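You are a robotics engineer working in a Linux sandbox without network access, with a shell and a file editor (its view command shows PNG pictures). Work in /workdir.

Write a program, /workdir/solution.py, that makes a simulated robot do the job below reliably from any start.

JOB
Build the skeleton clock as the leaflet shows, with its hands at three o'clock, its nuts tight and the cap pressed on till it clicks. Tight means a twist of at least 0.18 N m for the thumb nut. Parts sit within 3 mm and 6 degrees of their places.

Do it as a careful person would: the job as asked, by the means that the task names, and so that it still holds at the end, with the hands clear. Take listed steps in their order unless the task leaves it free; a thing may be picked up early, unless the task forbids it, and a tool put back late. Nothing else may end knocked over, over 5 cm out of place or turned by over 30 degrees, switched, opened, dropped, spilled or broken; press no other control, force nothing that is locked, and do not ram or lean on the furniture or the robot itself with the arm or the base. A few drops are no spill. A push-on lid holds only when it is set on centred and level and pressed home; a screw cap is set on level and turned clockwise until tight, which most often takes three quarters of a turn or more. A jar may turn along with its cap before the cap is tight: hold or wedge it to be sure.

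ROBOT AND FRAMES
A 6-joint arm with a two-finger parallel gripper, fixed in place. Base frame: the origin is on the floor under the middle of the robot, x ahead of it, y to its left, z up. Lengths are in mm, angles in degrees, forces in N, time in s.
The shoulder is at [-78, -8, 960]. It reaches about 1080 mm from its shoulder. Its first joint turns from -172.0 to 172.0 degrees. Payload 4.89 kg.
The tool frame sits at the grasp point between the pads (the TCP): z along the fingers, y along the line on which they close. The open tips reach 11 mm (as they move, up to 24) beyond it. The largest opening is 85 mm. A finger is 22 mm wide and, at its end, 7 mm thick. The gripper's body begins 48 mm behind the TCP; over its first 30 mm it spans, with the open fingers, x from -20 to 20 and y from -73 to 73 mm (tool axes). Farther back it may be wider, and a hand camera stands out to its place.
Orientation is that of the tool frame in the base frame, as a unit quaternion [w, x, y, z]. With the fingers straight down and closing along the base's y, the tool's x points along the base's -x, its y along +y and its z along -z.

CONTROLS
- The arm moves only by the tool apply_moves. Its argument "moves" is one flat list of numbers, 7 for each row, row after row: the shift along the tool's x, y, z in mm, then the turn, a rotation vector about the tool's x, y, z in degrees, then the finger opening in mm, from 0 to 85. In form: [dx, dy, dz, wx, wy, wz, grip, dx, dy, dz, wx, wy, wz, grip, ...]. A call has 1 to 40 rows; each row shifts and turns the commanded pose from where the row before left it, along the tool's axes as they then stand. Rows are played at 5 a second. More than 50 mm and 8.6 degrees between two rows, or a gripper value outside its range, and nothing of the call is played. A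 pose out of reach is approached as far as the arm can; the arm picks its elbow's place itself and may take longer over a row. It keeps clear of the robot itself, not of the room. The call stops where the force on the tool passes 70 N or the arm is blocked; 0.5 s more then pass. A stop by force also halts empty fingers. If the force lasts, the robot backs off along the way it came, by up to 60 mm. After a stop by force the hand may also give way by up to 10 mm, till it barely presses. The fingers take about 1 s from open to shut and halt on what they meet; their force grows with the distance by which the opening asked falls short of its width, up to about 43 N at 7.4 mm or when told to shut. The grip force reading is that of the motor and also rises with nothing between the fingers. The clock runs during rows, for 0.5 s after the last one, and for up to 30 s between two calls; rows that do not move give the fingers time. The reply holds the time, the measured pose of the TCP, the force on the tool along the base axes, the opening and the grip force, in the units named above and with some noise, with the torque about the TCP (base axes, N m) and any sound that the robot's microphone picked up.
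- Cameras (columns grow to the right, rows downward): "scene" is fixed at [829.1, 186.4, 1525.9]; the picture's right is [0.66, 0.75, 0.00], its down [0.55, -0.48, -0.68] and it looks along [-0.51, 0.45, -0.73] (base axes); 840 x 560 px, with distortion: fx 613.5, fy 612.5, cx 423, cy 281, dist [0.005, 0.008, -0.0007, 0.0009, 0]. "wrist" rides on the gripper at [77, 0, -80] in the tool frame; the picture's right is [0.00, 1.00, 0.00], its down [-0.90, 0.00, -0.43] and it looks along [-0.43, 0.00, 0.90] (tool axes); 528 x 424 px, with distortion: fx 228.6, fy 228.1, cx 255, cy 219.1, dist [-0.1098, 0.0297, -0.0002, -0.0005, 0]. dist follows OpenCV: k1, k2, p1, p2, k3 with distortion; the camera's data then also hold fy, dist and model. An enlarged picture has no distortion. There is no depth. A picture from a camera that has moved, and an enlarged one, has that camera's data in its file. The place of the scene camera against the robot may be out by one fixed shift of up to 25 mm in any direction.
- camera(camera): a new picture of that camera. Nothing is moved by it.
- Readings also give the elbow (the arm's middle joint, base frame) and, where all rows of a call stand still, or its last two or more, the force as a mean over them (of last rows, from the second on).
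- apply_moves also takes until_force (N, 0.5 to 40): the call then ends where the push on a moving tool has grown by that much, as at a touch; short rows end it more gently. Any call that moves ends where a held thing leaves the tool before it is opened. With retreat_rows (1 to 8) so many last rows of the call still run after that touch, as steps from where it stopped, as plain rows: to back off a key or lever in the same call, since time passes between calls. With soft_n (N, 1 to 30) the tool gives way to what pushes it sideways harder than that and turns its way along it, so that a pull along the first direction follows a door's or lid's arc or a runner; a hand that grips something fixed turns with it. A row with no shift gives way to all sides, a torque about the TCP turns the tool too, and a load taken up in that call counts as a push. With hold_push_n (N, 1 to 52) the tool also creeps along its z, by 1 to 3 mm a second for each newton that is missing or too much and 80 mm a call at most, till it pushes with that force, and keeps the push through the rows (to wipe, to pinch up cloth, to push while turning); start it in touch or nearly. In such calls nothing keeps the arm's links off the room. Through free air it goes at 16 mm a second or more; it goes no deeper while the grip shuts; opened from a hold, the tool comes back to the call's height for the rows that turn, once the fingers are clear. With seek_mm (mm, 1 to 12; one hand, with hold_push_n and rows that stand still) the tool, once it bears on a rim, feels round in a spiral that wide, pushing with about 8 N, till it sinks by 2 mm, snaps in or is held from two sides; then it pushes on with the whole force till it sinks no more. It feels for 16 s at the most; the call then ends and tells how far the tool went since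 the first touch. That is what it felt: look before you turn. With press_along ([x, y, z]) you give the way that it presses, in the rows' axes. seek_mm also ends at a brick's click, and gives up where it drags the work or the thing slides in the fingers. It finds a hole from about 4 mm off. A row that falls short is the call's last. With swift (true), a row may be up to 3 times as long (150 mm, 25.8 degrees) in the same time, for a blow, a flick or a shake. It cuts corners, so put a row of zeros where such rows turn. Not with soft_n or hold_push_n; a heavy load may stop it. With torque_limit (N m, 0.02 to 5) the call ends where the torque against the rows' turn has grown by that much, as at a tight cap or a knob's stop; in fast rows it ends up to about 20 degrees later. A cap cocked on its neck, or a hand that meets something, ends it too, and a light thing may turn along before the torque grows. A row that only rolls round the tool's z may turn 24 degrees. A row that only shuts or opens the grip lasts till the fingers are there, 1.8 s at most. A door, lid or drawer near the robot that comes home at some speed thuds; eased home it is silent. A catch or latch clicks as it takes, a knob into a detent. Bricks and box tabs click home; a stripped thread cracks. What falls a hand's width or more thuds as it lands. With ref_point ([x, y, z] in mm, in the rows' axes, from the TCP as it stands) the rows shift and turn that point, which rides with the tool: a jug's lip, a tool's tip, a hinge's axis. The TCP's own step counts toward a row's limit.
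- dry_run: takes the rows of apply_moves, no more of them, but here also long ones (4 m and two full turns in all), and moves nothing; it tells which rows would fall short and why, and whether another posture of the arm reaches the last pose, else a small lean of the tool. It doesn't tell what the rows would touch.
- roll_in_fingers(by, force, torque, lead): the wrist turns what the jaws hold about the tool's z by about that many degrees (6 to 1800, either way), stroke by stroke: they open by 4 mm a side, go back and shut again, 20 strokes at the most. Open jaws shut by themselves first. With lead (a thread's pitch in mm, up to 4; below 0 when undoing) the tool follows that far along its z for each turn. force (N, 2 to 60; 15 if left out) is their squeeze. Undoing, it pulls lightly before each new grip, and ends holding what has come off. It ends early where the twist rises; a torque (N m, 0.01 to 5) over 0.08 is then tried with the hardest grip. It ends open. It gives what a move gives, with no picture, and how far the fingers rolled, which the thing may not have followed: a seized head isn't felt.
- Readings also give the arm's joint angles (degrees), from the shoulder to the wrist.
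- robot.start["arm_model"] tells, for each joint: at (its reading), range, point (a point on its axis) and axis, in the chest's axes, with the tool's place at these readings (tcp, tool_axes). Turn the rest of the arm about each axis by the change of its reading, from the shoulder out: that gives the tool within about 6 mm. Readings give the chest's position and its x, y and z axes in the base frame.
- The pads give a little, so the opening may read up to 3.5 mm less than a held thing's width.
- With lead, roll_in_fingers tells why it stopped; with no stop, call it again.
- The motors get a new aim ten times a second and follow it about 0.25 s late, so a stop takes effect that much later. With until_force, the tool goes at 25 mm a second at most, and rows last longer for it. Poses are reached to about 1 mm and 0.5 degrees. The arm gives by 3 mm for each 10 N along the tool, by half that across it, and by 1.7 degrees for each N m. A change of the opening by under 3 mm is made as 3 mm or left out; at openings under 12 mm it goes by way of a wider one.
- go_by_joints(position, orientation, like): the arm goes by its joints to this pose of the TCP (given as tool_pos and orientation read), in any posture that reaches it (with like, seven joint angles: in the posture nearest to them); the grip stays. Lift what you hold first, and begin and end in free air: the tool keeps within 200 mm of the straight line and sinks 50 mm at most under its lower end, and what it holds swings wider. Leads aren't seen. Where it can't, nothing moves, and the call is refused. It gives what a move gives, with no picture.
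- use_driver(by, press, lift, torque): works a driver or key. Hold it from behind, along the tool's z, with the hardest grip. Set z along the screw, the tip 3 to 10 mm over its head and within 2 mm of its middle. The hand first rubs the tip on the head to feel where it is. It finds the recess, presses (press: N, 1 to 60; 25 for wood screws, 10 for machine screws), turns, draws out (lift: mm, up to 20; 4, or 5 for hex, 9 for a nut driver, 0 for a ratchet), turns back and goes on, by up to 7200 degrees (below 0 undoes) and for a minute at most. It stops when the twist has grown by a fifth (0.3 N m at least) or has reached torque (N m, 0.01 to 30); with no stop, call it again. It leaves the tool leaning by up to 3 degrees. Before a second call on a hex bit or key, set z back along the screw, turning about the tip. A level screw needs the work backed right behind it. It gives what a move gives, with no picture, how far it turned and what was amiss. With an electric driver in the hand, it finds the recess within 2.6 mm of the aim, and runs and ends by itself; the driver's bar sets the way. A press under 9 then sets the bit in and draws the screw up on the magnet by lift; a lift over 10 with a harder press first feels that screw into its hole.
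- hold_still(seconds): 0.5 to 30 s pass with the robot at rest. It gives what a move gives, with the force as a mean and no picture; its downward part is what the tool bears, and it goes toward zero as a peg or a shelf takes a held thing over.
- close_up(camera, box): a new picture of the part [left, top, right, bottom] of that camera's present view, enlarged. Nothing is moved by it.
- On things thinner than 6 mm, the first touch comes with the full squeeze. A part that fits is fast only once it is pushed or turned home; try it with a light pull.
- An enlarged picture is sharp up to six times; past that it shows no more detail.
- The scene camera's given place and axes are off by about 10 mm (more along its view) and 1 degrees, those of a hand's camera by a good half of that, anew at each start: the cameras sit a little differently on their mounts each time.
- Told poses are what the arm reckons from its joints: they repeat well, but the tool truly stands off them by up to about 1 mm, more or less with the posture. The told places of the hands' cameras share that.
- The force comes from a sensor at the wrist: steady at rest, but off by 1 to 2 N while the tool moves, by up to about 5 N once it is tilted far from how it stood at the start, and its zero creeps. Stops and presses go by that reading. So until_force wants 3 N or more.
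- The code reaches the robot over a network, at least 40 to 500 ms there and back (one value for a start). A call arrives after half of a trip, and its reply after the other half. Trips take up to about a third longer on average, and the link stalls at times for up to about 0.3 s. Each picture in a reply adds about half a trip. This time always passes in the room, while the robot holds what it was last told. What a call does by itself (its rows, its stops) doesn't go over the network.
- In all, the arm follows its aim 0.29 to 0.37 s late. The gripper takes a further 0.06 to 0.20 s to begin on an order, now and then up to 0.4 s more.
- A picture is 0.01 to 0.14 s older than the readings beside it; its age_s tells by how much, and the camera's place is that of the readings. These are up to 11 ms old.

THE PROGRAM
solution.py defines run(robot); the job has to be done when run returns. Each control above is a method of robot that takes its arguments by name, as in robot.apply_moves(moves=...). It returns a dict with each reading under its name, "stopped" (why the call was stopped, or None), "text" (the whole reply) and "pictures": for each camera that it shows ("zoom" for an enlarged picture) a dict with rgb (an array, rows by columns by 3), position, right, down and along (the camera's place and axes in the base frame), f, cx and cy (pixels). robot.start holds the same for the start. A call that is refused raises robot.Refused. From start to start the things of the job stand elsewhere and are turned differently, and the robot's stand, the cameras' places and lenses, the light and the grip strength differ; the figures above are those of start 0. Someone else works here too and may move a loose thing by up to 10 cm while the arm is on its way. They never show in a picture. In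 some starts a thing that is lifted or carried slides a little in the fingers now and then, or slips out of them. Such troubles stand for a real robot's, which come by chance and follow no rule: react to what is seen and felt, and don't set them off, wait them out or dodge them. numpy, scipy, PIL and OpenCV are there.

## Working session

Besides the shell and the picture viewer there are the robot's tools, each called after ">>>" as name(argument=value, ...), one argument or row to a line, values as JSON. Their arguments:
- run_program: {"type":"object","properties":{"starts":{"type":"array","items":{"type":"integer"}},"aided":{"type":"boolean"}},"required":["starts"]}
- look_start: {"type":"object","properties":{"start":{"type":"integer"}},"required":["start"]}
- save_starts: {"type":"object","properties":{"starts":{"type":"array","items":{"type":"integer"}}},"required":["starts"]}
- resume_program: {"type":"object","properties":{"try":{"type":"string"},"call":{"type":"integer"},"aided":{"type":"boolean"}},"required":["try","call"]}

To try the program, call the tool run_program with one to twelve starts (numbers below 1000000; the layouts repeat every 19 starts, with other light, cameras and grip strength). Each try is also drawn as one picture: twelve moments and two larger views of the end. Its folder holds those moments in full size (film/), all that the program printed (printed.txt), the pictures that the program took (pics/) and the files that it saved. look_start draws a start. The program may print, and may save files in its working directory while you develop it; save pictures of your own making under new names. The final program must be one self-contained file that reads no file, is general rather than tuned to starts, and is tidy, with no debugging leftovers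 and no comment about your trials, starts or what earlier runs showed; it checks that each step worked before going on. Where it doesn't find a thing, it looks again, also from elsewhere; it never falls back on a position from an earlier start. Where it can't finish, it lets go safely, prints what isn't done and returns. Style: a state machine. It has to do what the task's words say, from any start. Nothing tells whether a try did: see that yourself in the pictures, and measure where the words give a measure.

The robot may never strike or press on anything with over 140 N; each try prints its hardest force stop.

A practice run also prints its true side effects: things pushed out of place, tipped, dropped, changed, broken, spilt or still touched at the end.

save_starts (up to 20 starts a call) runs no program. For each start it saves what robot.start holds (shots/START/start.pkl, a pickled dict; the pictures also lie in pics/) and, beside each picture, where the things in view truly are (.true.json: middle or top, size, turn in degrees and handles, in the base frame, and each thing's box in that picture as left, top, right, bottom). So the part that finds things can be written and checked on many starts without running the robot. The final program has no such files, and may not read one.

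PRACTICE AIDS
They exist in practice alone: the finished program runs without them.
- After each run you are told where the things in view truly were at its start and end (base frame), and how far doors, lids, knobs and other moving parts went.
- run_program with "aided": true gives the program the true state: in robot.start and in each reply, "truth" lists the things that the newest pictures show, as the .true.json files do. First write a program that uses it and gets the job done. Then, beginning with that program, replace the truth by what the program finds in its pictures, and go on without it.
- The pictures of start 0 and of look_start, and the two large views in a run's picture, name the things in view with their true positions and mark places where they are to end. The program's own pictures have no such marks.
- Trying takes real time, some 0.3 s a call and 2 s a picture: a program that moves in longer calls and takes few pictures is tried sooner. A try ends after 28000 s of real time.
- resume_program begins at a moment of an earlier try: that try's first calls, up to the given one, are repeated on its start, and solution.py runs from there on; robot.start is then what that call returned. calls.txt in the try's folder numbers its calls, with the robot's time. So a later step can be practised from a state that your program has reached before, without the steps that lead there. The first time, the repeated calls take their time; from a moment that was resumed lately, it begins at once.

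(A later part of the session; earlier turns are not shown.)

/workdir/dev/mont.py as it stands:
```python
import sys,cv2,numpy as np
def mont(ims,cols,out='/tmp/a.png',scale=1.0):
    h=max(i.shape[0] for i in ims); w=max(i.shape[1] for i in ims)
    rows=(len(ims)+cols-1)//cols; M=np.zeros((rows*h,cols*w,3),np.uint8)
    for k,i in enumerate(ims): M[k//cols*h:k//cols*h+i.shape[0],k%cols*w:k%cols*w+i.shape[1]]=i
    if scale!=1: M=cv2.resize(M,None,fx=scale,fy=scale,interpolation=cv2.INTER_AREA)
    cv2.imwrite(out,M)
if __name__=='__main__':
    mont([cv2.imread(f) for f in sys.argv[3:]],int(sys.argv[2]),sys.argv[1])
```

```bash
cd /workdir; ls; ls src dev runs; wc -l src/* dev/*.py; cat src/a_geometry.py src/b_models.py src/c_hand.py
```

```text
dev
pics
runs
shots
solution.py
src
start0
dev:
base.py
cal0.py
cal1.py
e1.py
e2.py
e3.py
e4.py
e5.py
e6.py
geo.py
geo2.py
geo3.py
h5.py
h6.py
lib.py
mont.py
show.py
sv.py
t1.py
t2.py
t3.py
t4.py
t5.py
t6.py

runs:
002_start0
003_start0
005_start0
006_start0
007_start0
007_start1
007_start10
007_start11
007_start2
007_start3
007_start4
007_start5
007_start6
007_start7
007_start8
007_start9
008_start0
009_start20
009_start21
009_start22
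009_start23
009_start24
009_start25
009_start26
009_start27
009_start28
010_start29
010_start30
010_start31
010_start32
010_start33
010_start34
010_start35
010_start36
010_start37
011_start26
012_start26
013_start26
014_start26
015_start26
016_start26
017_start26
018_start26

src:
a_geometry.py
b_models.py
c_hand.py
d_vision.py
  104 src/a_geometry.py
  179 src/b_models.py
   33 src/c_hand.py
  316 src/d_vision.py
   78 dev/base.py
   20 dev/cal0.py
   41 dev/cal1.py
   14 dev/e1.py
   25 dev/e2.py
   28 dev/e3.py
   11 dev/e4.py
   35 dev/e5.py
   36 dev/e6.py
   62 dev/geo.py
   37 dev/geo2.py
   35 dev/geo3.py
   21 dev/h5.py
   20 dev/h6.py
   21 dev/lib.py
    9 dev/mont.py
    8 dev/show.py
   19 dev/sv.py
   15 dev/t1.py
    9 dev/t2.py
   30 dev/t3.py
   16 dev/t4.py
   24 dev/t5.py
   14 dev/t6.py
 1260 total
"""Builds the skeleton clock of the leaflet and sets its hands to three o'clock.

Parts are found with the wrist camera by fitting edge models to its pictures, measured again
in the fingers, fed onto their pins under a force guard and checked before the next step.
Lengths are in mm and angles in degrees; a pose is a 4 x 4 matrix in the base frame.
"""
import itertools
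import math
from dataclasses import dataclass, field
from functools import cached_property

import cv2
import numpy as np
from scipy.optimize import least_squares
from scipy.spatial.transform import Rotation

# --------------------------------------------------------------------------- geometry

UP = np.array([0.0, 0.0, 1.0])


def pose(rotation=np.eye(3), position=(0, 0, 0)):
    out = np.eye(4)
    out[:3, :3], out[:3, 3] = rotation, position
    return out


def shift(x=0.0, y=0.0, z=0.0):
    return pose(position=(x, y, z))


def rotation(vector):
    return Rotation.from_rotvec(np.asarray(vector, float), degrees=True).as_matrix()


def turn(x=0.0, y=0.0, z=0.0):
    return pose(rotation((x, y, z)))


def rotation_vector(matrix):
    return Rotation.from_matrix(matrix[:3, :3]).as_rotvec(degrees=True)


def inverse(frame):
    return pose(frame[:3, :3].T, -frame[:3, :3].T @ frame[:3, 3])


def carry(frame, points):
    return np.asarray(points, float) @ frame[:3, :3].T + frame[:3, 3]


def nudged(frame, step):
    """The pose after a shift step[:3] and a turn step[3:6] along its own axes."""
    return frame @ pose(rotation(step[3:6]), step[:3])


def raised(frame, height):
    return shift(z=height) @ frame


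def norm(vector):
    return float(np.linalg.norm(vector))


def unit(vectors):
    return vectors / np.maximum(np.linalg.norm(vectors, axis=-1, keepdims=True), 1e-9)


def wrap(angle, period=360.0):
    return (angle + period / 2) % period - period / 2


def heading(vector):
    return math.degrees(math.atan2(vector[1], vector[0]))


def angle_between(a, b):
    return math.degrees(math.acos(np.clip(unit(a) @ unit(b), -1, 1)))


def tilt_of(frame):
    return angle_between(frame[:3, 2], UP)


def aligned(frame, own, wanted, pivot):
    """The pose turned about one of its points so that direction `own` becomes `wanted`."""
    swing = pose(rotation(unit(np.cross(own, wanted)) * angle_between(own, wanted)))
    centre = carry(frame, pivot)
    return shift(*centre) @ swing @ shift(*-centre) @ frame


def around(radius, height=0.0, count=24, centre=(0, 0)):
    angles = (np.arange(count) + 0.5) * 2 * np.pi / count
    return np.stack([centre[0] + radius * np.cos(angles), centre[1] + radius * np.sin(angles),
                     np.full(count, float(height))], axis=1)


def grid(xs, ys, zs):
    return np.array(list(itertools.product(xs, ys, zs)), float)


def span(low, high, pitch):
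    return np.linspace(low, high, max(2, math.ceil((high - low) / pitch) + 1))


# --------------------------------------------------------------------------- the clock's parts
# A part's frame has its origin at the foot of its bore and z up the bore. The board's origin
# lies on the table under the centre arbor, with x towards three o'clock and y towards twelve.

SCREWS = np.array([[85, 38, 20.5], [-85, 38, 20.5], [-85, -78, 20.5], [85, -78, 20.5]])
BOARD_OUTLINE = [(-100, -98.5), (100, -98.5), (100, 73), (45, 145.5), (-45, 145.5), (-100, 73)]
PLATE_OUTLINE = [(-93.1, -87.6), (93.1, -87.6), (93.1, 47.6), (-93.1, 47.6)]
ARBOR, PIN_A, PIN_B = (0, 0, 99), (-13.7, -46, 37.6), (18, -31.2, 44.7)
LEFT_STUD, RIGHT_STUD, BELL_STUD = (-83, 0, 70), (83, 0, 70), (0, 108.2, 60)
DIAL_MARK = np.array([0, 57.7, 5.2])

# An edge sample is a row: point, tangent, surface normal, the range of (normal . direction to
# the camera) in which it shows, and its flags.
POINT, TANGENT, NORMAL, SHOWS, FLAGS = slice(0, 3), slice(3, 6), slice(6, 9), slice(9, 11), 11
COARSE, FINE, ROUND = 1, 2, 4
ALWAYS, FACING, GRAZING = (-2, 2), (0.1, 2), (-0.1, 0.1)


def samples(points, tangents, normals, shows, flags):
    return np.hstack([points, tangents, normals, np.tile([*shows, flags], (len(points), 1))])


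def circle(radius, height, centre=(0, 0), shows=ALWAYS, flags=COARSE | FINE, slope=0.0):
    count = int(10 + 8 * math.sqrt(radius))
    outward = around(1, 0, count)
    normals = outward * math.cos(slope) + UP * math.sin(slope)
    flags |= ROUND if centre == (0, 0) else 0
    return samples(around(radius, height, count, centre), np.cross(UP, outward), normals,
                   shows, flags)


def toothed(root, crest, height, shows=ALWAYS):
    return np.vstack([circle((root + crest) / 2, height, shows=shows, flags=COARSE),
                      circle(root, height, shows=shows, flags=FINE),
                      circle(crest, height, shows=shows, flags=FINE)])


def outline(corners, height, pitch, shows=ALWAYS):
    """Edge samples along a polygon whose corners run anticlockwise."""
    corners = np.array([[x, y, height] for x, y in corners], float)
    rows = []
    for a, b in zip(corners, np.roll(corners, -1, axis=0)):
        count = round(norm(b - a) / pitch)
        tangents = np.tile(unit(b - a), (count, 1))
        points = a + np.outer((np.arange(count) + 0.5) / max(count, 1), b - a)
        rows.append(samples(points, tangents, np.cross(tangents, UP), shows, COARSE | FINE))
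    return np.vstack(rows)


def rectangle(half_x, half_y):
    return [(-half_x, -half_y), (half_x, -half_y), (half_x, half_y), (-half_x, half_y)]


def disc(radius, height, centre=(0, 0), inner=0.0):
    """Points that cover a top face."""
    rings = [around(r, height, int(3 * r) + 1, centre) for r in span(inner, radius, 2)]
    return np.vstack(rings)


def slab(corners, height):
    corners = np.array(corners, np.float32)
    low, high = corners.min(0), corners.max(0)
    points = grid(span(low[0], high[0], 2), span(low[1], high[1], 2), [height])
    inside = [cv2.pointPolygonTest(corners, (x, y), True) > -1 for x, y, _ in points]
    return points[inside]


@dataclass(eq=False)
class Model:
    """What one kind of part looks like and how it is held."""
    name: str
    colour: str                   # colour class of `face`
    spot: str                     # kind of spot that marks `anchors` in a picture
    anchors: np.ndarray
    face: np.ndarray              # points of the top face
    edges: np.ndarray
    tops: np.ndarray              # points that cover it as seen from above
    symmetry: float               # it looks the same after this turn; 0 if round
    hub: tuple = (0, 0)           # radius and top of a boss that hides edges below it
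    max_tilt: float = 0           # how far it may lean where it lies
    width: float = 0              # between the pads
    tip_height: float = 0         # lowest finger corner above the part's foot

    @cached_property
    def radius(self):
        return float(np.linalg.norm(self.tops[:, :2], axis=1).max())

    @cached_property
    def height(self):
        return float(self.tops[:, 2].max())

    @cached_property
    def top(self):
        return np.array([0, 0, self.anchors[0][2]])

    def edges_with(self, flags):
        return self.edges[self.edges[:, FLAGS].astype(int) & flags == flags]


def gear(colour, height, root):
    wheel, crest = height - 12, root + 1.75
    holes = [circle(5.35, wheel, tuple(c[:2])) for c in around(16.5, count=5)]
    return Model(f"{colour} gear", colour, "bore", np.array([[0, 0, height]]),
                 np.vstack([around(5.5, height, 8), around(23, wheel, 16)]),
                 np.vstack([circle(3.2, height), toothed(root, crest, wheel), *holes,
                            toothed(root, crest, wheel - 4, FACING)]),
                 np.vstack([disc(crest, wheel), disc(8.75, height)]),
                 symmetry=72, hub=(8.75, height), max_tilt=45, width=16, tip_height=wheel + 1.5)


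def hand(name, half_outline):
    corners = half_outline + [(-x, y) for x, y in reversed(half_outline)]
    edges = np.vstack([circle(3.2, 10), circle(8, 10), circle(8, 0, shows=FACING),
                       outline(corners, 1.2, 2.5)])
    edges = edges[(edges[:, FLAGS] >= ROUND) | (edges[:, 1] > 8.5)]
    return Model(name, "blued", "hub", np.array([[0, 0, 10]]), around(5.6, 10, 12), edges,
                 np.vstack([disc(8, 10), slab(corners, 1.5)]),
                 symmetry=360, hub=(8, 10), max_tilt=20, width=16, tip_height=2.5)


def bell():
    power, dome = 2.7, []
    for arc in np.radians(np.arange(3, 75, 7)):
        r, z = math.cos(arc) ** (2 / power), math.sin(arc) ** (2 / power)
        slope = math.atan2(28 * z ** (power - 1), 21 * r ** (power - 1))
        dome.append(circle(28.1 * r, 21 * z, shows=GRAZING, slope=slope))
    return Model("bell", "steel", "bore", np.array([[0, 0, 21]]), around(16, 17, 16),
                 np.vstack([circle(3.5, 21), circle(28, 0, shows=FACING), *dome]),
                 np.vstack([disc(28, 12), disc(20, 21)]),
                 symmetry=0, max_tilt=20, width=56, tip_height=1.0)


def bridge():
    holes = [circle(3.4, 6, (x, 0)) for x in (0, -83, 83)]
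    corners = rectangle(96, 13)
    return Model("bridge", "steel", "bore", np.array([[0, 0, 6], [83, 0, 6]]),
                 grid((-65, -40, -15, 15, 40, 65), (-7, 7), [6]),
                 np.vstack([*holes, outline(corners, 6, 5), outline(corners, 0, 10, FACING)]),
                 slab(corners, 6), symmetry=180, max_tilt=20, width=26, tip_height=-3)


def dial():
    bar = outline(rectangle(95, 11), 3, 4)
    reach = np.linalg.norm(bar[:, :2], axis=1)
    bar = bar[(reach > 64) | ((reach > 14) & (reach < 37))]
    edges = [circle(3.2, 14), circle(10, 14), circle(39, 5.2), circle(62, 5.2), bar,
             circle(3.4, 3, (-83, 0)), circle(3.4, 3, (83, 0))]
    return Model("dial", "white", "bore", np.array([[0, 0, 14]]), around(55, 5.2, 36),
                 np.vstack(edges),
                 np.vstack([disc(62, 5.2, inner=39), disc(10, 14), slab(rectangle(95, 11), 3)]),
                 symmetry=180, hub=(10, 14), max_tilt=30, width=20, tip_height=4)


def board():
    pins = [disc(3, z, (x, y))
            for x, y, z in (ARBOR, PIN_A, PIN_B, LEFT_STUD, RIGHT_STUD, BELL_STUD)]
    posts = [disc(8, 50, (x, y)) for x, y, _ in (LEFT_STUD, RIGHT_STUD, BELL_STUD)]
    screws = [disc(3, z, (x, y)) for x, y, z in SCREWS]
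    return Model("backboard", "black", "screw", SCREWS, grid((-70, 70), (-70, -45, 25), [18.3]),
                 np.vstack([outline(PLATE_OUTLINE, 18.3, 8), outline(BOARD_OUTLINE, 16, 8)]),
                 np.vstack([slab(BOARD_OUTLINE, 18.3), *pins, *posts, *screws]), symmetry=360)


BOARD, BRIDGE, DIAL, BELL = board(), bridge(), dial(), bell()
COPPER_GEAR = gear("copper", 16, 24.25)
STEEL_GEAR = gear("steel", 23, 25.25)
BRASS_GEAR = gear("brass", 30, 26.25)
HOUR_HAND = hand("hour hand", [(1.8, 7), (1.5, 22), (5.4, 27), (0.4, 38)])
MINUTE_HAND = hand("minute hand", [(2.1, 7), (1.4, 32), (3, 40), (0.4, 56)])
NUT = Model("thumb nut", "brass", "bore", np.array([[0, 0, 14]]), around(8, 14, 12),
            np.vstack([circle(3.25, 14), toothed(12.6, 13.25, 14),
                       toothed(12.6, 13.25, 4, FACING)]),
            disc(13, 14), symmetry=0, max_tilt=30, width=25, tip_height=3)
CAP = Model("cap", "brass", "brass", np.array([[0, 0, 13]]), disc(3, 15),
            np.vstack([circle(4, 15), circle(7.5, 11), circle(7.5, 0, shows=FACING)]),
            np.vstack([disc(7.5, 11), disc(4, 15)]),
            symmetry=0, max_tilt=10, width=15, tip_height=2)


# --------------------------------------------------------------------------- arm and gripper

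SHOULDER = np.array([60.0, 0.0, 960.0])            # on the axis of the first joint
WRIST_BEHIND, WRIST_ASIDE, WRIST_OFFSET = 242.1, 134.1, 100.0
MAX_STRETCH, MAX_ROLL = 808.0, 168.0
CAMERA = pose([[0, -0.9036, -0.4284], [1, 0, 0], [0, -0.4284, 0.9036]], (77, 0, -80))


def finger_reach(opening):
    """How far the finger tips stand beyond the TCP."""
    return math.sqrt(57 ** 2 - ((opening - 12) / 2) ** 2) - 32.5


def finger_blocks(opening):
    """Convex blocks (corner points, tool frame) that enclose the fingers and their links."""
    tip, pad = finger_reach(opening), opening / 2
    blocks = [np.vstack([grid((-11, 11), (pad, pad + 7), [tip]),
                         grid((-11, 11), (pad, pad + 7), [tip - 38])]),
              np.vstack([grid((-8, 8), (pad + 7, pad + 12), [tip - 12]),
                         grid((-14, 14), (pad + 4, pad + 20), [tip - 36]),
                         grid((-14, 14), (pad + 4, pad + 34), [tip - 52])]),
              np.vstack([grid((-20, 20), (pad + 1, pad + 20), [tip - 40]),
                         grid((-20, 20), (pad + 1, pad + 36), [tip - 58]),
                         grid((-20, 20), (5, 73), [-80])])]
    return blocks + [block * [1, -1, 1] for block in blocks]


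BODY_BLOCKS = [np.vstack([grid((-20, 20), (-40, 40), [-48]), grid((-40, 40), (-42, 42), [-75]),
                          grid((-45, 45), (-45, 45), [-200])]),
               grid((58, 98), (-20, 20), (-100, -60)),
               grid((-67, -40), (-19, 19), (-100, -58))]
```

```bash
cd /workdir; cat src/d_vision.py
```

```text
# --------------------------------------------------------------------------- seeing

SEARCH_SCALE = 1.25     # pixels a millimetre at which parts are searched for and rated
EDGE_FLOOR = 4.0        # gradients much weaker than this count as grain


class View:
    """An undistorted picture and the true pose of the camera that took it."""

    def __init__(self, rgb, focal, centre, camera, clear):
        self.rgb, self.focal, self.centre, self.camera = rgb, focal, centre, camera
        self.clear = clear                      # where the gripper is not in the way
        self.reductions = {}

    def project(self, points):
        local = carry(inverse(self.camera), points)
        return self.focal * local[..., :2] / np.maximum(local[..., 2:], 1) + self.centre

    def rays(self, pixels):
        flat = (np.asarray(pixels, float) - self.centre) / self.focal
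        return unit(np.concatenate([flat, np.ones_like(flat[..., :1])], -1) @ self.camera[:3, :3].T)

    def on_plane(self, pixels, point, normal=UP):
        rays, eye = self.rays(pixels), self.camera[:3, 3]
        return eye + rays * ((point - eye) @ normal / (rays @ normal))[..., None]

    def scale_at(self, point):
        return self.focal / max(carry(inverse(self.camera), point)[2], 30)

    def reduced(self, point, scale=SEARCH_SCALE):
        """This view at no more than about `scale` pixels a millimetre near the point."""
        level = round(3 * math.log2(self.scale_at(point) / scale))
        if level <= 0:
            return self
        if level not in self.reductions:
            k = 2 ** (-level / 3)
            rgb, clear = (cv2.resize(image, None, fx=k, fy=k, interpolation=cv2.INTER_AREA)
                          for image in (self.rgb, self.clear))
            self.reductions[level] = View(rgb, self.focal * k, (self.centre + 0.5) * k - 0.5,
                                          self.camera, clear)
        return self.reductions[level]

    def shows(self, points):
        return sample(self.clear, self.project(points)) > 0.9

    def colours(self, points):
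        return sample(self.rgb, self.project(points))[self.shows(points)]

    @cached_property
    def tensor(self):
        """Gradient structure: its strength and the two parts of its doubled angle."""
        image = cv2.GaussianBlur(16 * np.sqrt(self.rgb), (0, 0), 0.7)
        gx = cv2.Scharr(image, cv2.CV_32F, 1, 0, scale=1 / 32)
        gy = cv2.Scharr(image, cv2.CV_32F, 0, 1, scale=1 / 32)
        return np.dstack([(gx * gx + gy * gy).sum(2), (gx * gx - gy * gy).sum(2),
                          2 * (gx * gy).sum(2)])

    @cached_property
    def directions(self):
        """Doubled edge angles, near unit length on any clear edge, and the `clear` mask."""
        strength = self.tensor[..., :1]
        floor = EDGE_FLOOR ** 2 + 0.25 * cv2.dilate(strength, np.ones((5, 5)))[..., None]
        return np.dstack([self.tensor[..., 1:] / (strength + floor) * 1.25, self.clear])


def sample(image, pixels):
    """Bilinear values of the image at pixels (..., 2); zero outside."""
    pixels = np.asarray(pixels, np.float32)
    flat = pixels.reshape(-1, 2)
    padded = np.zeros((len(flat) // 1024 + 1, 1024, 2), np.float32)
    padded.reshape(-1, 2)[:len(flat)] = flat
    values = cv2.remap(image, padded, None, cv2.INTER_LINEAR)
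    return values.reshape(-1, *image.shape[2:])[:len(flat)].reshape(
        *pixels.shape[:-1], *image.shape[2:])


def trace(model, edges, poses, view):
    """Pixels, unit normals and visibility of a model's edge samples for a stack of poses."""
    local = (inverse(view.camera) @ poses).astype(np.float32)
    rows = np.ascontiguousarray(edges.T, np.float32)
    axes, origin = local[:, :3, :3], local[:, :3, 3:]
    x, y, depth = np.moveaxis(axes @ rows[POINT] + origin, 1, 0)
    tx, ty, tz = np.moveaxis(axes @ rows[TANGENT], 1, 0)
    depth = np.maximum(depth, 1)
    x, y = x / depth, y / depth
    nx, ny = ty - y * tz, x * tz - tx
    size = np.sqrt(nx * nx + ny * ny) + 1e-6
    sx, sy, sz = np.moveaxis(-axes.transpose(0, 2, 1) @ origin - rows[POINT], 1, 0)
    (px, py, pz), (fx, fy, fz), (least, most) = rows[POINT], rows[NORMAL], rows[SHOWS]
    facing = (sx * fx + sy * fy + sz * fz) / np.sqrt(sx * sx + sy * sy + sz * sz)
    visible = (facing > least) & (facing < most)
    radius, top = model.hub
    if radius:
        way = np.clip(-(px * sx + py * sy) / (sx * sx + sy * sy + 1e-3), 0,
                      np.maximum(top - pz, 0) / np.maximum(sz, 1))
        visible &= (way <= 0) | ((px + way * sx) ** 2 + (py + way * sy) ** 2 > (radius + 0.3) ** 2)
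    pixels = [float(view.focal) * a + float(c) for a, c in zip((x, y), view.centre)]
    return np.stack(pixels, -1), np.stack([nx / size, ny / size], -1), visible


def agreement(model, edges, poses, view):
    """For each pose, how well the picture's edges follow the model's: 0 by chance, 1 at best.

    Samples out of view are left out, but a pose needs a fair share of them in view."""
    pixels, normals, visible = trace(model, edges, poses.reshape(-1, 4, 4), view)
    seen = sample(view.directions, pixels)
    nx, ny = normals[..., 0], normals[..., 1]
    match = seen[..., 0] * (nx * nx - ny * ny) + seen[..., 1] * 2 * nx * ny
    used = visible & (seen[..., 2] > 0.9)
    weight = np.maximum(0.75 * used.sum(1) + 0.25 * visible.sum(1), 0.5 * visible.sum(1) + 1)
    return (match * used).sum(1) / weight


def nearest_edges(view, pixels, normals, reach):
    """The strongest edge within `reach` pixels along each normal, and whether it is a fit one."""
    steps = np.arange(-reach - 1, reach + 2.0)
    seen = sample(view.tensor, pixels[:, None] + steps[:, None] * normals[:, None])
    nx, ny = normals[:, :1], normals[:, 1:]
    across = (seen[..., 0] + seen[..., 1] * (nx * nx - ny * ny) + seen[..., 2] * 2 * nx * ny) / 2
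    size = np.sqrt(np.maximum(across, 0))
    left, middle, right = size[:, :-2], size[:, 1:-1], size[:, 2:]
    fit = ((middle >= left) & (middle >= right) & (middle > 0.6 * EDGE_FLOOR)
           & (across[:, 1:-1] > 0.7 * seen[:, 1:-1, 0]))
    best = (fit * np.sqrt(middle) * np.exp(-(steps[1:-1] / reach) ** 2)).argmax(1)
    pick = np.arange(len(pixels)), best
    bend = np.minimum(left[pick] - 2 * middle[pick] + right[pick], -1e-3)
    offset = steps[1:-1][best] + np.clip(0.5 * (left[pick] - right[pick]) / bend, -0.5, 0.5)
    return pixels + offset[:, None] * normals, fit[pick] & (sample(view.clear, pixels) > 0.9)


def refine(model, start, views, slack, fine=True):
    """Fits a pose to the edges in the views. `slack` is how far the pose is expected to be off
    along and about its own axes (six figures, mm and degrees, about the top of the bore)."""
    stages = [(SEARCH_SCALE, COARSE, 3), (SEARCH_SCALE, COARSE, 2), (SEARCH_SCALE, COARSE, 2)]
    if fine:
        stages += [(2.5, FINE, 2), (5, FINE, 2), (10, FINE, 2), (10, FINE, 2)]
    origin, step = start @ shift(*model.top), np.zeros(6)

    def placed(change):
        return nudged(origin, change) @ shift(*-model.top)

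    for scale, flags, reach in stages:
        edges, pairs = model.edges_with(flags), []
        for view in views:
            view = view.reduced(origin[:3, 3], scale)
            pixels, normals, visible = (a[0] for a in trace(model, edges, placed(step)[None], view))
            found, fit = nearest_edges(view, pixels, normals, reach)
            fit &= visible
            pairs.append((view, edges[fit, POINT], found[fit], normals[fit]))

        def misses(change):
            frame = placed(change)
            return np.concatenate([((view.project(carry(frame, points)) - found) * normals).sum(1)
                                   for view, points, found, normals in pairs])

        now = misses(step)
        slopes = np.stack([(misses(step + 0.01 * e) - now) / 0.01 for e in np.eye(6)], 1)
        stiffness, change = np.diag(1 / np.square(slack)), np.zeros(6)
        for softness in (reach, reach / 2, reach / 3, reach / 4):
            weights = 1 / (1 + ((now + slopes @ change) / softness) ** 2)
            change = -np.linalg.solve(slopes.T @ (weights[:, None] * slopes) + stiffness,
                                      slopes.T @ (weights * now) + stiffness @ step)
        step = step + change
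    return placed(step)


def rate(model, frame, views):
    """Mean agreement of a pose with the views."""
    edges, point = model.edges_with(COARSE), carry(frame, model.top)
    return float(np.mean([agreement(model, edges, frame[None], view.reduced(point))[0]
                          for view in views]))


def spot_response(image, scale, inner, outer):
    """How much brighter a disc is than the ring round it (radii in mm)."""
    half = math.ceil(outer * scale)
    distance = np.hypot(*np.mgrid[-half:half + 1, -half:half + 1]) / scale
    core, ring = distance <= inner, (distance > (inner + outer) / 2) & (distance <= outer)
    return cv2.filter2D(image, -1, (core / core.sum() - ring / ring.sum()).astype(np.float32))


def spots(view, kind, scale):
    """Pixels that may be a bore, a hand's hub, the cap or a screw, the clearest first."""
    light = np.log(view.rgb + 12)
    grey, yellow = light.mean(2), light[..., 1] - light[..., 2]
    image, inner, outer, least = {"bore": (-grey, 2.4, 6, 0.12), "hub": (-grey, 6.5, 13, 0.12),
                                  "brass": (yellow, 6, 14, 0.12),
                                  "screw": (grey, 2.6, 6.5, 0.2)}[kind]
    response = spot_response(image, scale, inner, outer) * (view.clear > 0.9)
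    window = np.ones((2 * math.ceil(1.5 * inner * scale) + 1,) * 2)
    rows, columns = np.nonzero((response >= cv2.dilate(response, window)) & (response > least))
    order = np.argsort(-response[rows, columns])
    return np.stack([columns, rows], 1)[order].astype(float)


def colour_fits(model, frame, views):
    """Whether the part's face has its colour. Pictures are balanced so that the table is grey."""
    seen = np.vstack([view.colours(carry(frame, model.face)) for view in views])
    if len(seen) < 3:
        return False
    unclipped = seen[seen.max(1) < 235]
    glare = len(unclipped) < 0.25 * len(seen)
    red, green, blue = np.median(seen if glare else unclipped, axis=0) + 4
    yellowness = (green - blue) / max(red - blue, 1)
    return {"copper": red > 1.3 * blue and (yellowness < 0.56 or glare),
            "brass": (blue < 0.6 * green and yellowness > 0.5) or (glare and blue < red),
            "steel": red < 1.2 * green and blue > 0.72 * green,
            "white": red < 1.2 * green and blue > 0.7 * green and green > 110,
            "blued": blue > 1.03 * red,
            "black": red < 1.25 * green and green < 140}[model.colour]


def leanings(limit, pitch):
    """Turns that tip the z axis by up to `limit` in all directions, and their angles."""
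    vectors = np.vstack([around(a, count=max(1, round(6.3 * a / pitch)))
                         for a in np.arange(0, limit + 1, pitch)])
    return np.array([turn(*v) for v in vectors]), np.linalg.norm(vectors, axis=1)


def showing(model, frame, views):
    """Those of the views in which a good part of the model lies open to the camera."""
    points = carry(frame, model.edges[::4, POINT])
    return [view for view in views if view.shows(points).mean() > 0.5]


def best(items, count):
    return sorted(items, key=lambda item: -item[0])[:count]


def hypotheses(model, view, views, level, heights, max_tilt, within=np.inf, keep=3):
    """The likeliest poses of a part that grow from spots in `view`, as judged by all `views`.

    The part's foot is taken to lie at one of `heights` along the z of pose `level`, to lean by
    up to `max_tilt` from it and to be no farther than `within` from its origin."""
    origin, normal = level[:3, 3], level[:3, 2]
    middle = view.on_plane(np.array(view.rgb.shape[1::-1]) / 2, origin, normal)
    focus = middle if within > 150 else carry(level, model.top)
    view = view.reduced(focus)
    pixels = spots(view, model.spot, view.scale_at(focus))
    edges, rounds = model.edges_with(COARSE), model.edges_with(COARSE | ROUND)
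    few, rounds = edges[::len(edges) // 90 + 1], rounds[::len(rounds) // 70 + 1]
    leans, angles = leanings(max_tilt, 8)
    centred = len(model.anchors) == 1
    spins = np.array([turn(z=a) for a in
                      span(0, model.symmetry if centred else 360, 90 / model.radius)[:-1]])
    some = slice(len(heights) // 4, None, max(1, len(heights) // 2))

    seated = []
    for anchor in model.anchors:
        places = np.stack([view.on_plane(pixels, carry(level, (0, 0, anchor[2] + h)), normal)
                           for h in heights], 1)
        near = np.linalg.norm(places - origin, axis=2).min(1) < within + norm(anchor)
        for choices in places[near][:50]:
            seats = np.array([pose(level[:3, :3], place) for place in choices])
            score, likely, back = 0, seats[some], shift(*-anchor)
            if centred:
                leaned = (likely[:, None] @ leans).reshape(-1, 4, 4)
                scores = agreement(model, rounds, leaned @ back, view)
                score, likely = scores.max(), np.vstack([likely, leaned[np.argsort(-scores)[:6]]])
            seated.append((score, likely, seats, back))

    spun = []
    for _, likely, seats, back in best(seated, 16 if centred else len(seated)):
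        scores = agreement(model, few, likely[:, None] @ spins @ back, view)
        seat, spin = divmod(scores.argmax(), len(spins))
        guess = likely[seat] @ spins[spin] @ back
        if colour_fits(model, guess, [view]):
            spun.append((scores.max(), guess, seats[:, None] @ leans @ spins[spin] @ back))

    found = []
    for _, guess, poses in best(spun, keep + 1):
        judges = [v.reduced(guess[:3, 3]) for v in showing(model, guess, views)] or [view]
        scores = np.mean([agreement(model, few, poses, v) for v in judges], 0)
        scores -= 0.002 * np.tile(angles, len(heights))
        found.append((scores.max(), poses.reshape(-1, 4, 4)[scores.argmax()]))
    return [frame for _, frame in best(found, keep)]


@dataclass(eq=False)
class Sighting:
    model: Model
    pose: np.ndarray
    score: float = 1.0

    @property
    def top(self):
        return carry(self.pose, self.model.top)

    def covers(self, point):
        """Whether the point lies in or under this part."""
        tops = carry(self.pose, self.model.tops)
        above = np.linalg.norm(tops[:, :2] - point[:2], axis=1) < 4
        return bool((tops[above, 2] > point[2] - 4).any())


def sight(model, start, views, slack=(3, 3, 4, 5, 5, 5), fine=True):
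    """Fits a part from a first guess; the score is 0 if its colour is wrong."""
    views = showing(model, start, views)
    if not views:
        return Sighting(model, start, 0.0)
    frame = refine(model, start, views, slack, fine)
    if model is DIAL:
        marks = [np.vstack([view.colours(carry(frame, around(1.5) + DIAL_MARK * [1, side, 1]))
                            for view in views]) for side in (1, -1)]
        redness = [(m[:, 0] - m[:, 1]).mean() if len(m) else 40 for m in marks]
        frame = frame if redness[0] >= redness[1] else frame @ turn(z=180)
    return Sighting(model, frame, rate(model, frame, views) * colour_fits(model, frame, views))


def candidates(model, views, level, heights, within=np.inf, fine=False):
    """Sightings of one kind of part in a set of views, the best first."""
    found = [sight(model, guess, views, fine=fine) for view in views
             for guess in hypotheses(model, view, views, level, heights, model.max_tilt, within)]
    return sorted(found, key=lambda sighting: -sighting.score)
```

```bash
cd /workdir; cat dev/base.py dev/h5.py dev/h6.py dev/e6.py dev/lib.py
```

```text
import numpy as np, cv2, math, pickle, time
from scipy.spatial.transform import Rotation as Rot
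def quat_R(q): return Rot.from_quat([q[1],q[2],q[3],q[0]]).as_matrix()
def Rz(a): return Rot.from_euler('z',a,degrees=True).as_matrix()
def Rv(v): return Rot.from_rotvec(np.asarray(v,float),degrees=True).as_matrix()
def rotvec(R): return Rot.from_matrix(R).as_rotvec(degrees=True)
def unit(v): return np.asarray(v,float)/np.linalg.norm(v)
DOWN=np.diag([-1.,1,-1])
def down(yaw,tilt=0): return Rz(yaw)@Rv([0,-tilt,0])@DOWN
BASE=np.array([60.,0,960])
def wrist_frame(p,z):
    d=p-242.1*z-BASE; q1=math.atan2(d[1],d[0])-math.asin(134.1/np.hypot(d[0],d[1]))
    e=np.array([math.cos(q1),math.sin(q1),0]); n=np.array([-e[1],e[0],0]); u=unit(np.cross(z,n))
    return d,q1,e,n,u
def ik(p,R):
    z=R[:,2]; d,q1,e,n,u=wrist_frame(p,z)
    w=d-100*u; r,h=w@e,w[2]; L=math.hypot(r,h)
    q7=math.degrees(math.atan2(R[:,0]@np.cross(z,-u),R[:,0]@-u))
    return L,q7
def spun(p,z,q7):
    u=wrist_frame(p,z)[4]; return np.stack([-u,np.cross(z,-u),z],1)@Rz(q7)
class Arm:
    def __init__(s,robot):
        s.r=robot; s.last=robot.start; s.grip=85.; s.n=0; s.sync()
    def rows(s,p,R,grip=None,step=45.,turn=7.5):
        if grip is not None: s.grip=grip
        p=np.asarray(p,float); a,b=ik(s.p,s.R)[1],ik(p,R)[1]; w=rotvec(s.R.T@R)
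        assert abs(b)<173 and ik(p,R)[0]<815,ik(p,R)
        simple=np.linalg.norm(w)<60 and abs(a-b)<120
        n=max(1,int(math.ceil(max(np.linalg.norm(p-s.p)/step,np.linalg.norm(w)/turn))))
        while True:
            out=[];pc,Rc=s.p,s.R
            for i in range(1,n+1):
                t=i/n; pn=s.p+t*(p-s.p)
                Rn=s.R@Rv(w*t) if simple else spun(pn,unit(s.R[:,2]*(1-t)+R[:,2]*t),a+t*(b-a))
                out.append(list(Rc.T@(pn-pc))+list(rotvec(Rc.T@Rn))+[s.grip]); pc,Rc=pn,Rn
            if max(np.linalg.norm(r[3:6]) for r in out)<=turn+1e-6: break
            n+=1
        s.p,s.R=p,R
        return out
    def sync(s):
        s.p=np.array(s.last['tool_pos']); s.R=quat_R(s.last['orientation'])
    def play(s,rows,**kw):
        for i in range(0,len(rows),40):
            s.last=s.r.apply_moves(moves=[float(x) for r in rows[i:i+40] for x in r],**kw)
            if s.last['stopped']: s.sync(); break
        return s.last
    def go(s,p,R=None,grip=None,step=45.,turn=7.5,wait=0,**kw):
        rows=s.rows(p,s.R if R is None else R,grip,step,turn)
        return s.play(rows+[[0]*6+[s.grip]]*wait,**kw)
    def zoom(s,cam,box,name=None):
        r=s.r.close_up(camera=cam,box=[float(b) for b in box]); return r['pictures']['zoom']
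    def say(s,tag=''):
        l=s.last; print(tag,l['time_s'],'pos',l['tool_pos'],'err',np.round(np.array(l['tool_pos'])-s.p,1),'rot',np.round(rotvec(quat_R(l['orientation'])@s.R.T),1),'F',l['contact_force'],'T',l['ft_torque'],'w',l['grip_width'],l['gripper_force'],l['stopped'],{k:v for k,v in l.items() if k not in KNOWN})
KNOWN={'stopped','text','time_s','tool_pos','orientation','contact_force','ft_torque','grip_width','gripper_force','joint angles','elbow',"joints allow a turn about the tool's z of",'chest position','chest axes','truth','pictures','arm_model'}
def project(pic,P):
    d=np.atleast_2d(P)-pic['position']; x=d@pic['right']/(d@pic['along']); y=d@pic['down']/(d@pic['along'])
    k=pic.get('dist'); 
    if k is not None:
        r2=x*x+y*y; g=1+k[0]*r2+k[1]*r2*r2
        x,y=x*g+2*k[2]*x*y+k[3]*(r2+2*x*x),y*g+k[2]*(r2+2*y*y)+2*k[3]*x*y
    return np.stack([pic['f']*x+pic['cx'],pic.get('fy',pic['f'])*y+pic['cy']],-1)
CAM=np.array([77.,0,-80]); CAMR=np.array([[0,1,0],[-0.9036,0,-0.4284],[-0.4284,0,0.9036]]).T
def wristpic(a):
    p=np.array(a.last['tool_pos']);R=quat_R(a.last['orientation'])
    C=R@CAMR
    return dict(position=p+R@CAM,right=C[:,0],down=C[:,1],along=C[:,2],f=228.6,fy=228.1,cx=255,cy=219.1,dist=[-0.1098,0.0297,-0.0002,-0.0005,0])
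LOG=[]
def log(a,tag,z): LOG.append(dict(tag=tag,pic=z,p=a.last['tool_pos'],q=a.last['orientation'],j=a.last['joint angles'],w=a.last['grip_width'])); return z
def shot(a,P,half,tag):
    w=wristpic(a); uv=project(w,np.asarray(P,float))[0]; d=(np.asarray(P)-w['position'])@w['along']; h=max(half*w['f']/d,33)
    box=[max(0,uv[0]-h*1.245),max(0,uv[1]-h),min(528,uv[0]+h*1.245),min(424,uv[1]+h)]
    return log(a,tag,a.zoom('wrist',box))
def full(a,tag): return log(a,tag,a.r.camera(camera='wrist')['pictures']['wrist'])
def view(a,P,yaw,h,back=0,tilt=0):
    R=down(yaw,tilt); c=np.asarray(P,float)+[0,0,h]-back*Rz(yaw)[:,0]
    a.go(c-R@CAM,R,wait=2)
def dump(name='log.pkl'): pickle.dump(LOG,open(name,'wb'))
TZ=739.7
def tip(w): return 24.5-(57-math.sqrt(57**2-((w-12)/2)**2))
def near_yaw(y,ref,mod=180): return ref+(y-ref+mod/2)%mod-mod/2
def azi(p): return math.degrees(math.atan2(p[1],p[0]-60))
def brief(a,tag):
    l=a.last; print(tag,l['time_s'],'z',round(l['tool_pos'][2]-TZ,1),'dxy',np.round(np.array(l['tool_pos'])-a.p,1)[:2],'F',l['contact_force'],'Tz',l['ft_torque'][2],'w',l['grip_width'],l['gripper_force'],str(l['stopped'])[:60],{k:v for k,v in l.items() if k not in KNOWN and k!='mean force' and not k.startswith('stopped')})
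def exact(a,p,R,grip=None):
    a.go(p,R,grip,wait=2); e=np.array(p)-a.last['tool_pos']
    a.p=np.array(a.last['tool_pos']); a.R=quat_R(a.last['orientation'])
def inhand(a,tag): log(a,tag,a.zoom('wrist',[150,200,370,377]))
def pick(a,P,yaw,w,ztip,wo):
    R=down(yaw); z=TZ+ztip+tip(w)
    a.go([a.p[0],a.p[1],TZ+170]); exact(a,[P[0],P[1],TZ+170],R,wo); exact(a,[P[0],P[1],z+25],R)
    a.go([P[0],P[1],z],R,until_force=6); brief(a,'down')
    a.play([[0]*6+[0]]); a.grip=0; brief(a,'shut')
    a.go([P[0],P[1],TZ+170],R,wait=1); inhand(a,'held')
def put(a,P,yaw,zfrom,zto,wo,**kw):
    R=down(yaw); exact(a,[P[0],P[1],TZ+170],R); exact(a,[P[0],P[1],zfrom],R); inhand(a,'hover')
    a.go([P[0],P[1],zto-2],R,step=2,until_force=10,**kw); brief(a,'put want %.1f'%(zto-TZ)); a.sync(); inhand(a,'put')
    if wo: 
        a.grip=wo; a.play([[0]*6+[wo]]); a.go([a.p[0],a.p[1],TZ+170],wait=1); inhand(a,'after')
def pick(a,P,yaw,w,ztip,wo,tilt=0):
    R=down(yaw,tilt); G=np.array([P[0],P[1],TZ+ztip+4])-R[:,2]*(tip(w)-4); up=lambda h:np.r_[G[:2],TZ+h]
    a.go([a.p[0],a.p[1],TZ+150]); exact(a,up(150),R,wo); exact(a,G+[0,0,25],R)
    a.go(G,R,until_force=6); brief(a,'down')
    a.play([[0]*6+[0]]); a.grip=0; brief(a,'shut')
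    a.go(up(150),R,wait=1); inhand(a,'held')
def put(a,P,yaw,zfrom,zto,wo,tilt=0,force=10,**kw):
    R=down(yaw,tilt); at=lambda h:np.array([P[0],P[1],TZ+h+4])-R[:,2]*20.4
    exact(a,at(126),R); exact(a,at(zfrom),R); inhand(a,'hover')
    a.go(at(zto-2),R,step=2,until_force=force,**kw); brief(a,'put want %.1f'%(at(zto)[2]-TZ)); a.sync(); inhand(a,'put')
    if wo: 
        a.grip=wo; a.play([[0]*6+[wo]]); a.go([a.p[0],a.p[1],TZ+150],wait=1); inhand(a,'after')
Rb=Rz(-7); O=np.array([360,737,790.])+Rb@[0,-23.5,0]; B=lambda x,y:O+Rb@[x,y,0]
def nut(a,P,xy,top,seat):
    pick(a,P,azi(P),25,3,44)
    put(a,B(*xy),83,top+4+3,seat+3,0)
    for i in range(3):
        a.last=a.r.roll_in_fingers(by=1500,force=15,torque=0.3,lead=1.0); brief(a,'roll'); a.sync(); a.grip=a.last['grip_width']; inhand(a,'rolled')
        if a.last['stopped'] or 'twist' in a.last['text']: break
    a.grip=40; a.go([a.p[0],a.p[1],TZ+150],wait=1); inhand(a,'after')
def nutyaw(a):
    r=a.r.close_up(camera='wrist',box=[150,200,370,377]); t=[t for t in r['truth'] if t['name']=='thumb nut' and t['centre'][2]>780]
    return (t[0]['yaw'],t[0]['centre'][2]) if t else None
def run(robot):
    a=Arm(robot)
    P=[-139,732]; R=down(azi(P)); G=np.array([*P,TZ+1+tip(56)])
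    exact(a,[*P,TZ+150],R,72); exact(a,G+[0,0,30],R); a.go(G,R,until_force=6); a.play([[0]*6+[0]]); a.grip=0
    a.go([*P,TZ+150],R,wait=1)
    put(a,B(0,108.2),83,42,27-3.3,70)
    P=[386,561]; pick(a,P,azi(P),25,3,44)
    put(a,B(0,108.2),83,60+3+3,50+4,0)
    a.go(a.p+[0,0,-1],wait=2); out=[]
    for k in range(18):
        a.play([[0,0,0.1*(i%4>0),0,0,20,0] for i in range(8)],torque_limit=0.1); stop=a.last['stopped']; out.append((round(a.last['tool_pos'][2]-TZ,1),a.last['ft_torque'][2]))
        if stop: break
        a.play([[0]*6+[34]]+[[0,0,0,0,0,-20,34]]*8+[[0]*6+[0]])
    print(out,stop[:40]); R=quat_R(a.last['orientation'])
    for sign,steps in ((1,[1,1,2,2,4,4,8,8]),(0,[0]),(-1,[1,1,2,2,4,4,8,8,8])):
        out=[]
        for s in steps:
            if sign==0: a.play([[0]*6+[34],[0]*6+[34]]); out.append(a.last['ft_torque'][2]); a.play([[0]*7])
            else: a.play([[0,0,0,0,0,sign*s,0]])
            out.append((round(float(rotvec(R.T@quat_R(a.last['orientation']))[2]),1),a.last['ft_torque'][2],nutyaw(a)))
            if 'crack' in a.last['text']: print('CRACK')
        print(out)
    a.play([[0]*6+[36]]); a.sync(); a.grip=36; a.go([a.p[0],a.p[1],TZ+170])
    P=[34,565]; pick(a,P,azi(P),15,2,30)
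    put(a,B(0,0),83,99+4+2,90+2,28,force=5)
    P=B(0,0); R=down(83); exact(a,[P[0],P[1],TZ+108+24.4+6],R,0); a.go(a.p+[0,0,-10],step=1,until_force=3)
    out=[]
    for k in range(14):
        a.play([[0,0,2,0,0,0,0],[0]*7]); l=a.last; out.append((round(l['tool_pos'][2]-TZ-24.4,1),l['contact_force'][2]))
        ex={k:v for k,v in l.items() if k not in KNOWN and k!='mean force'}
        if ex: print(k,ex,l['text'][-120:])
        if l['contact_force'][2]>50: break
    print(out); a.play([[0,0,-45,0,0,0,0],[0]*7])
import sys,glob,pickle,json,time
sys.path.insert(0,'/workdir/dev')
from mont import mont
exec(compile(''.join(open(f).read() for f in sorted(glob.glob('/workdir/src/*.py'))),'all','exec'))
np.set_printoptions(suppress=True,linewidth=200,precision=2)
def mkview(p,opening=85,err=np.eye(4),gain=1,off=0):
    cam=pose(np.stack([p['right'],p['down'],p['along']],1),np.array(p['position'])-off); c=np.array([p['cx'],p['cy']])
    v=View((p['rgb']*gain).astype(np.float32),p['f'],c,cam@err,np.ones(p['rgb'].shape[:2],np.float32))
    v.tool=cam@inverse(CAMERA)
    for b in finger_blocks(opening):
        cv2.fillConvexPoly(v.clear,cv2.convexHull(v.project(carry(v.tool,b)).astype(np.int32)),0)
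    return v
def overlay(v,items,flags=FINE):
    im=np.clip(v.rgb,0,255).astype(np.uint8)[:,:,::-1].copy()
    cs,_=cv2.findContours((v.clear<0.5).astype(np.uint8),cv2.RETR_LIST,cv2.CHAIN_APPROX_NONE); cv2.drawContours(im,cs,-1,(0,255,0),1)
    for m,T in items:
        px,n,vis=trace(m,m.edges_with(flags),T[None],v)
        for u in px[0][vis[0]]:
            if abs(u).max()<3000: cv2.circle(im,(int(u[0]*16),int(u[1]*16)),14,(255,0,255),-1,cv2.LINE_AA,4)
    return im
def txt(T): return f"{T[:3,3].round(2)} tilt {tilt_of(T):.1f} yaw {heading(T[:3,0]):.1f}"
```

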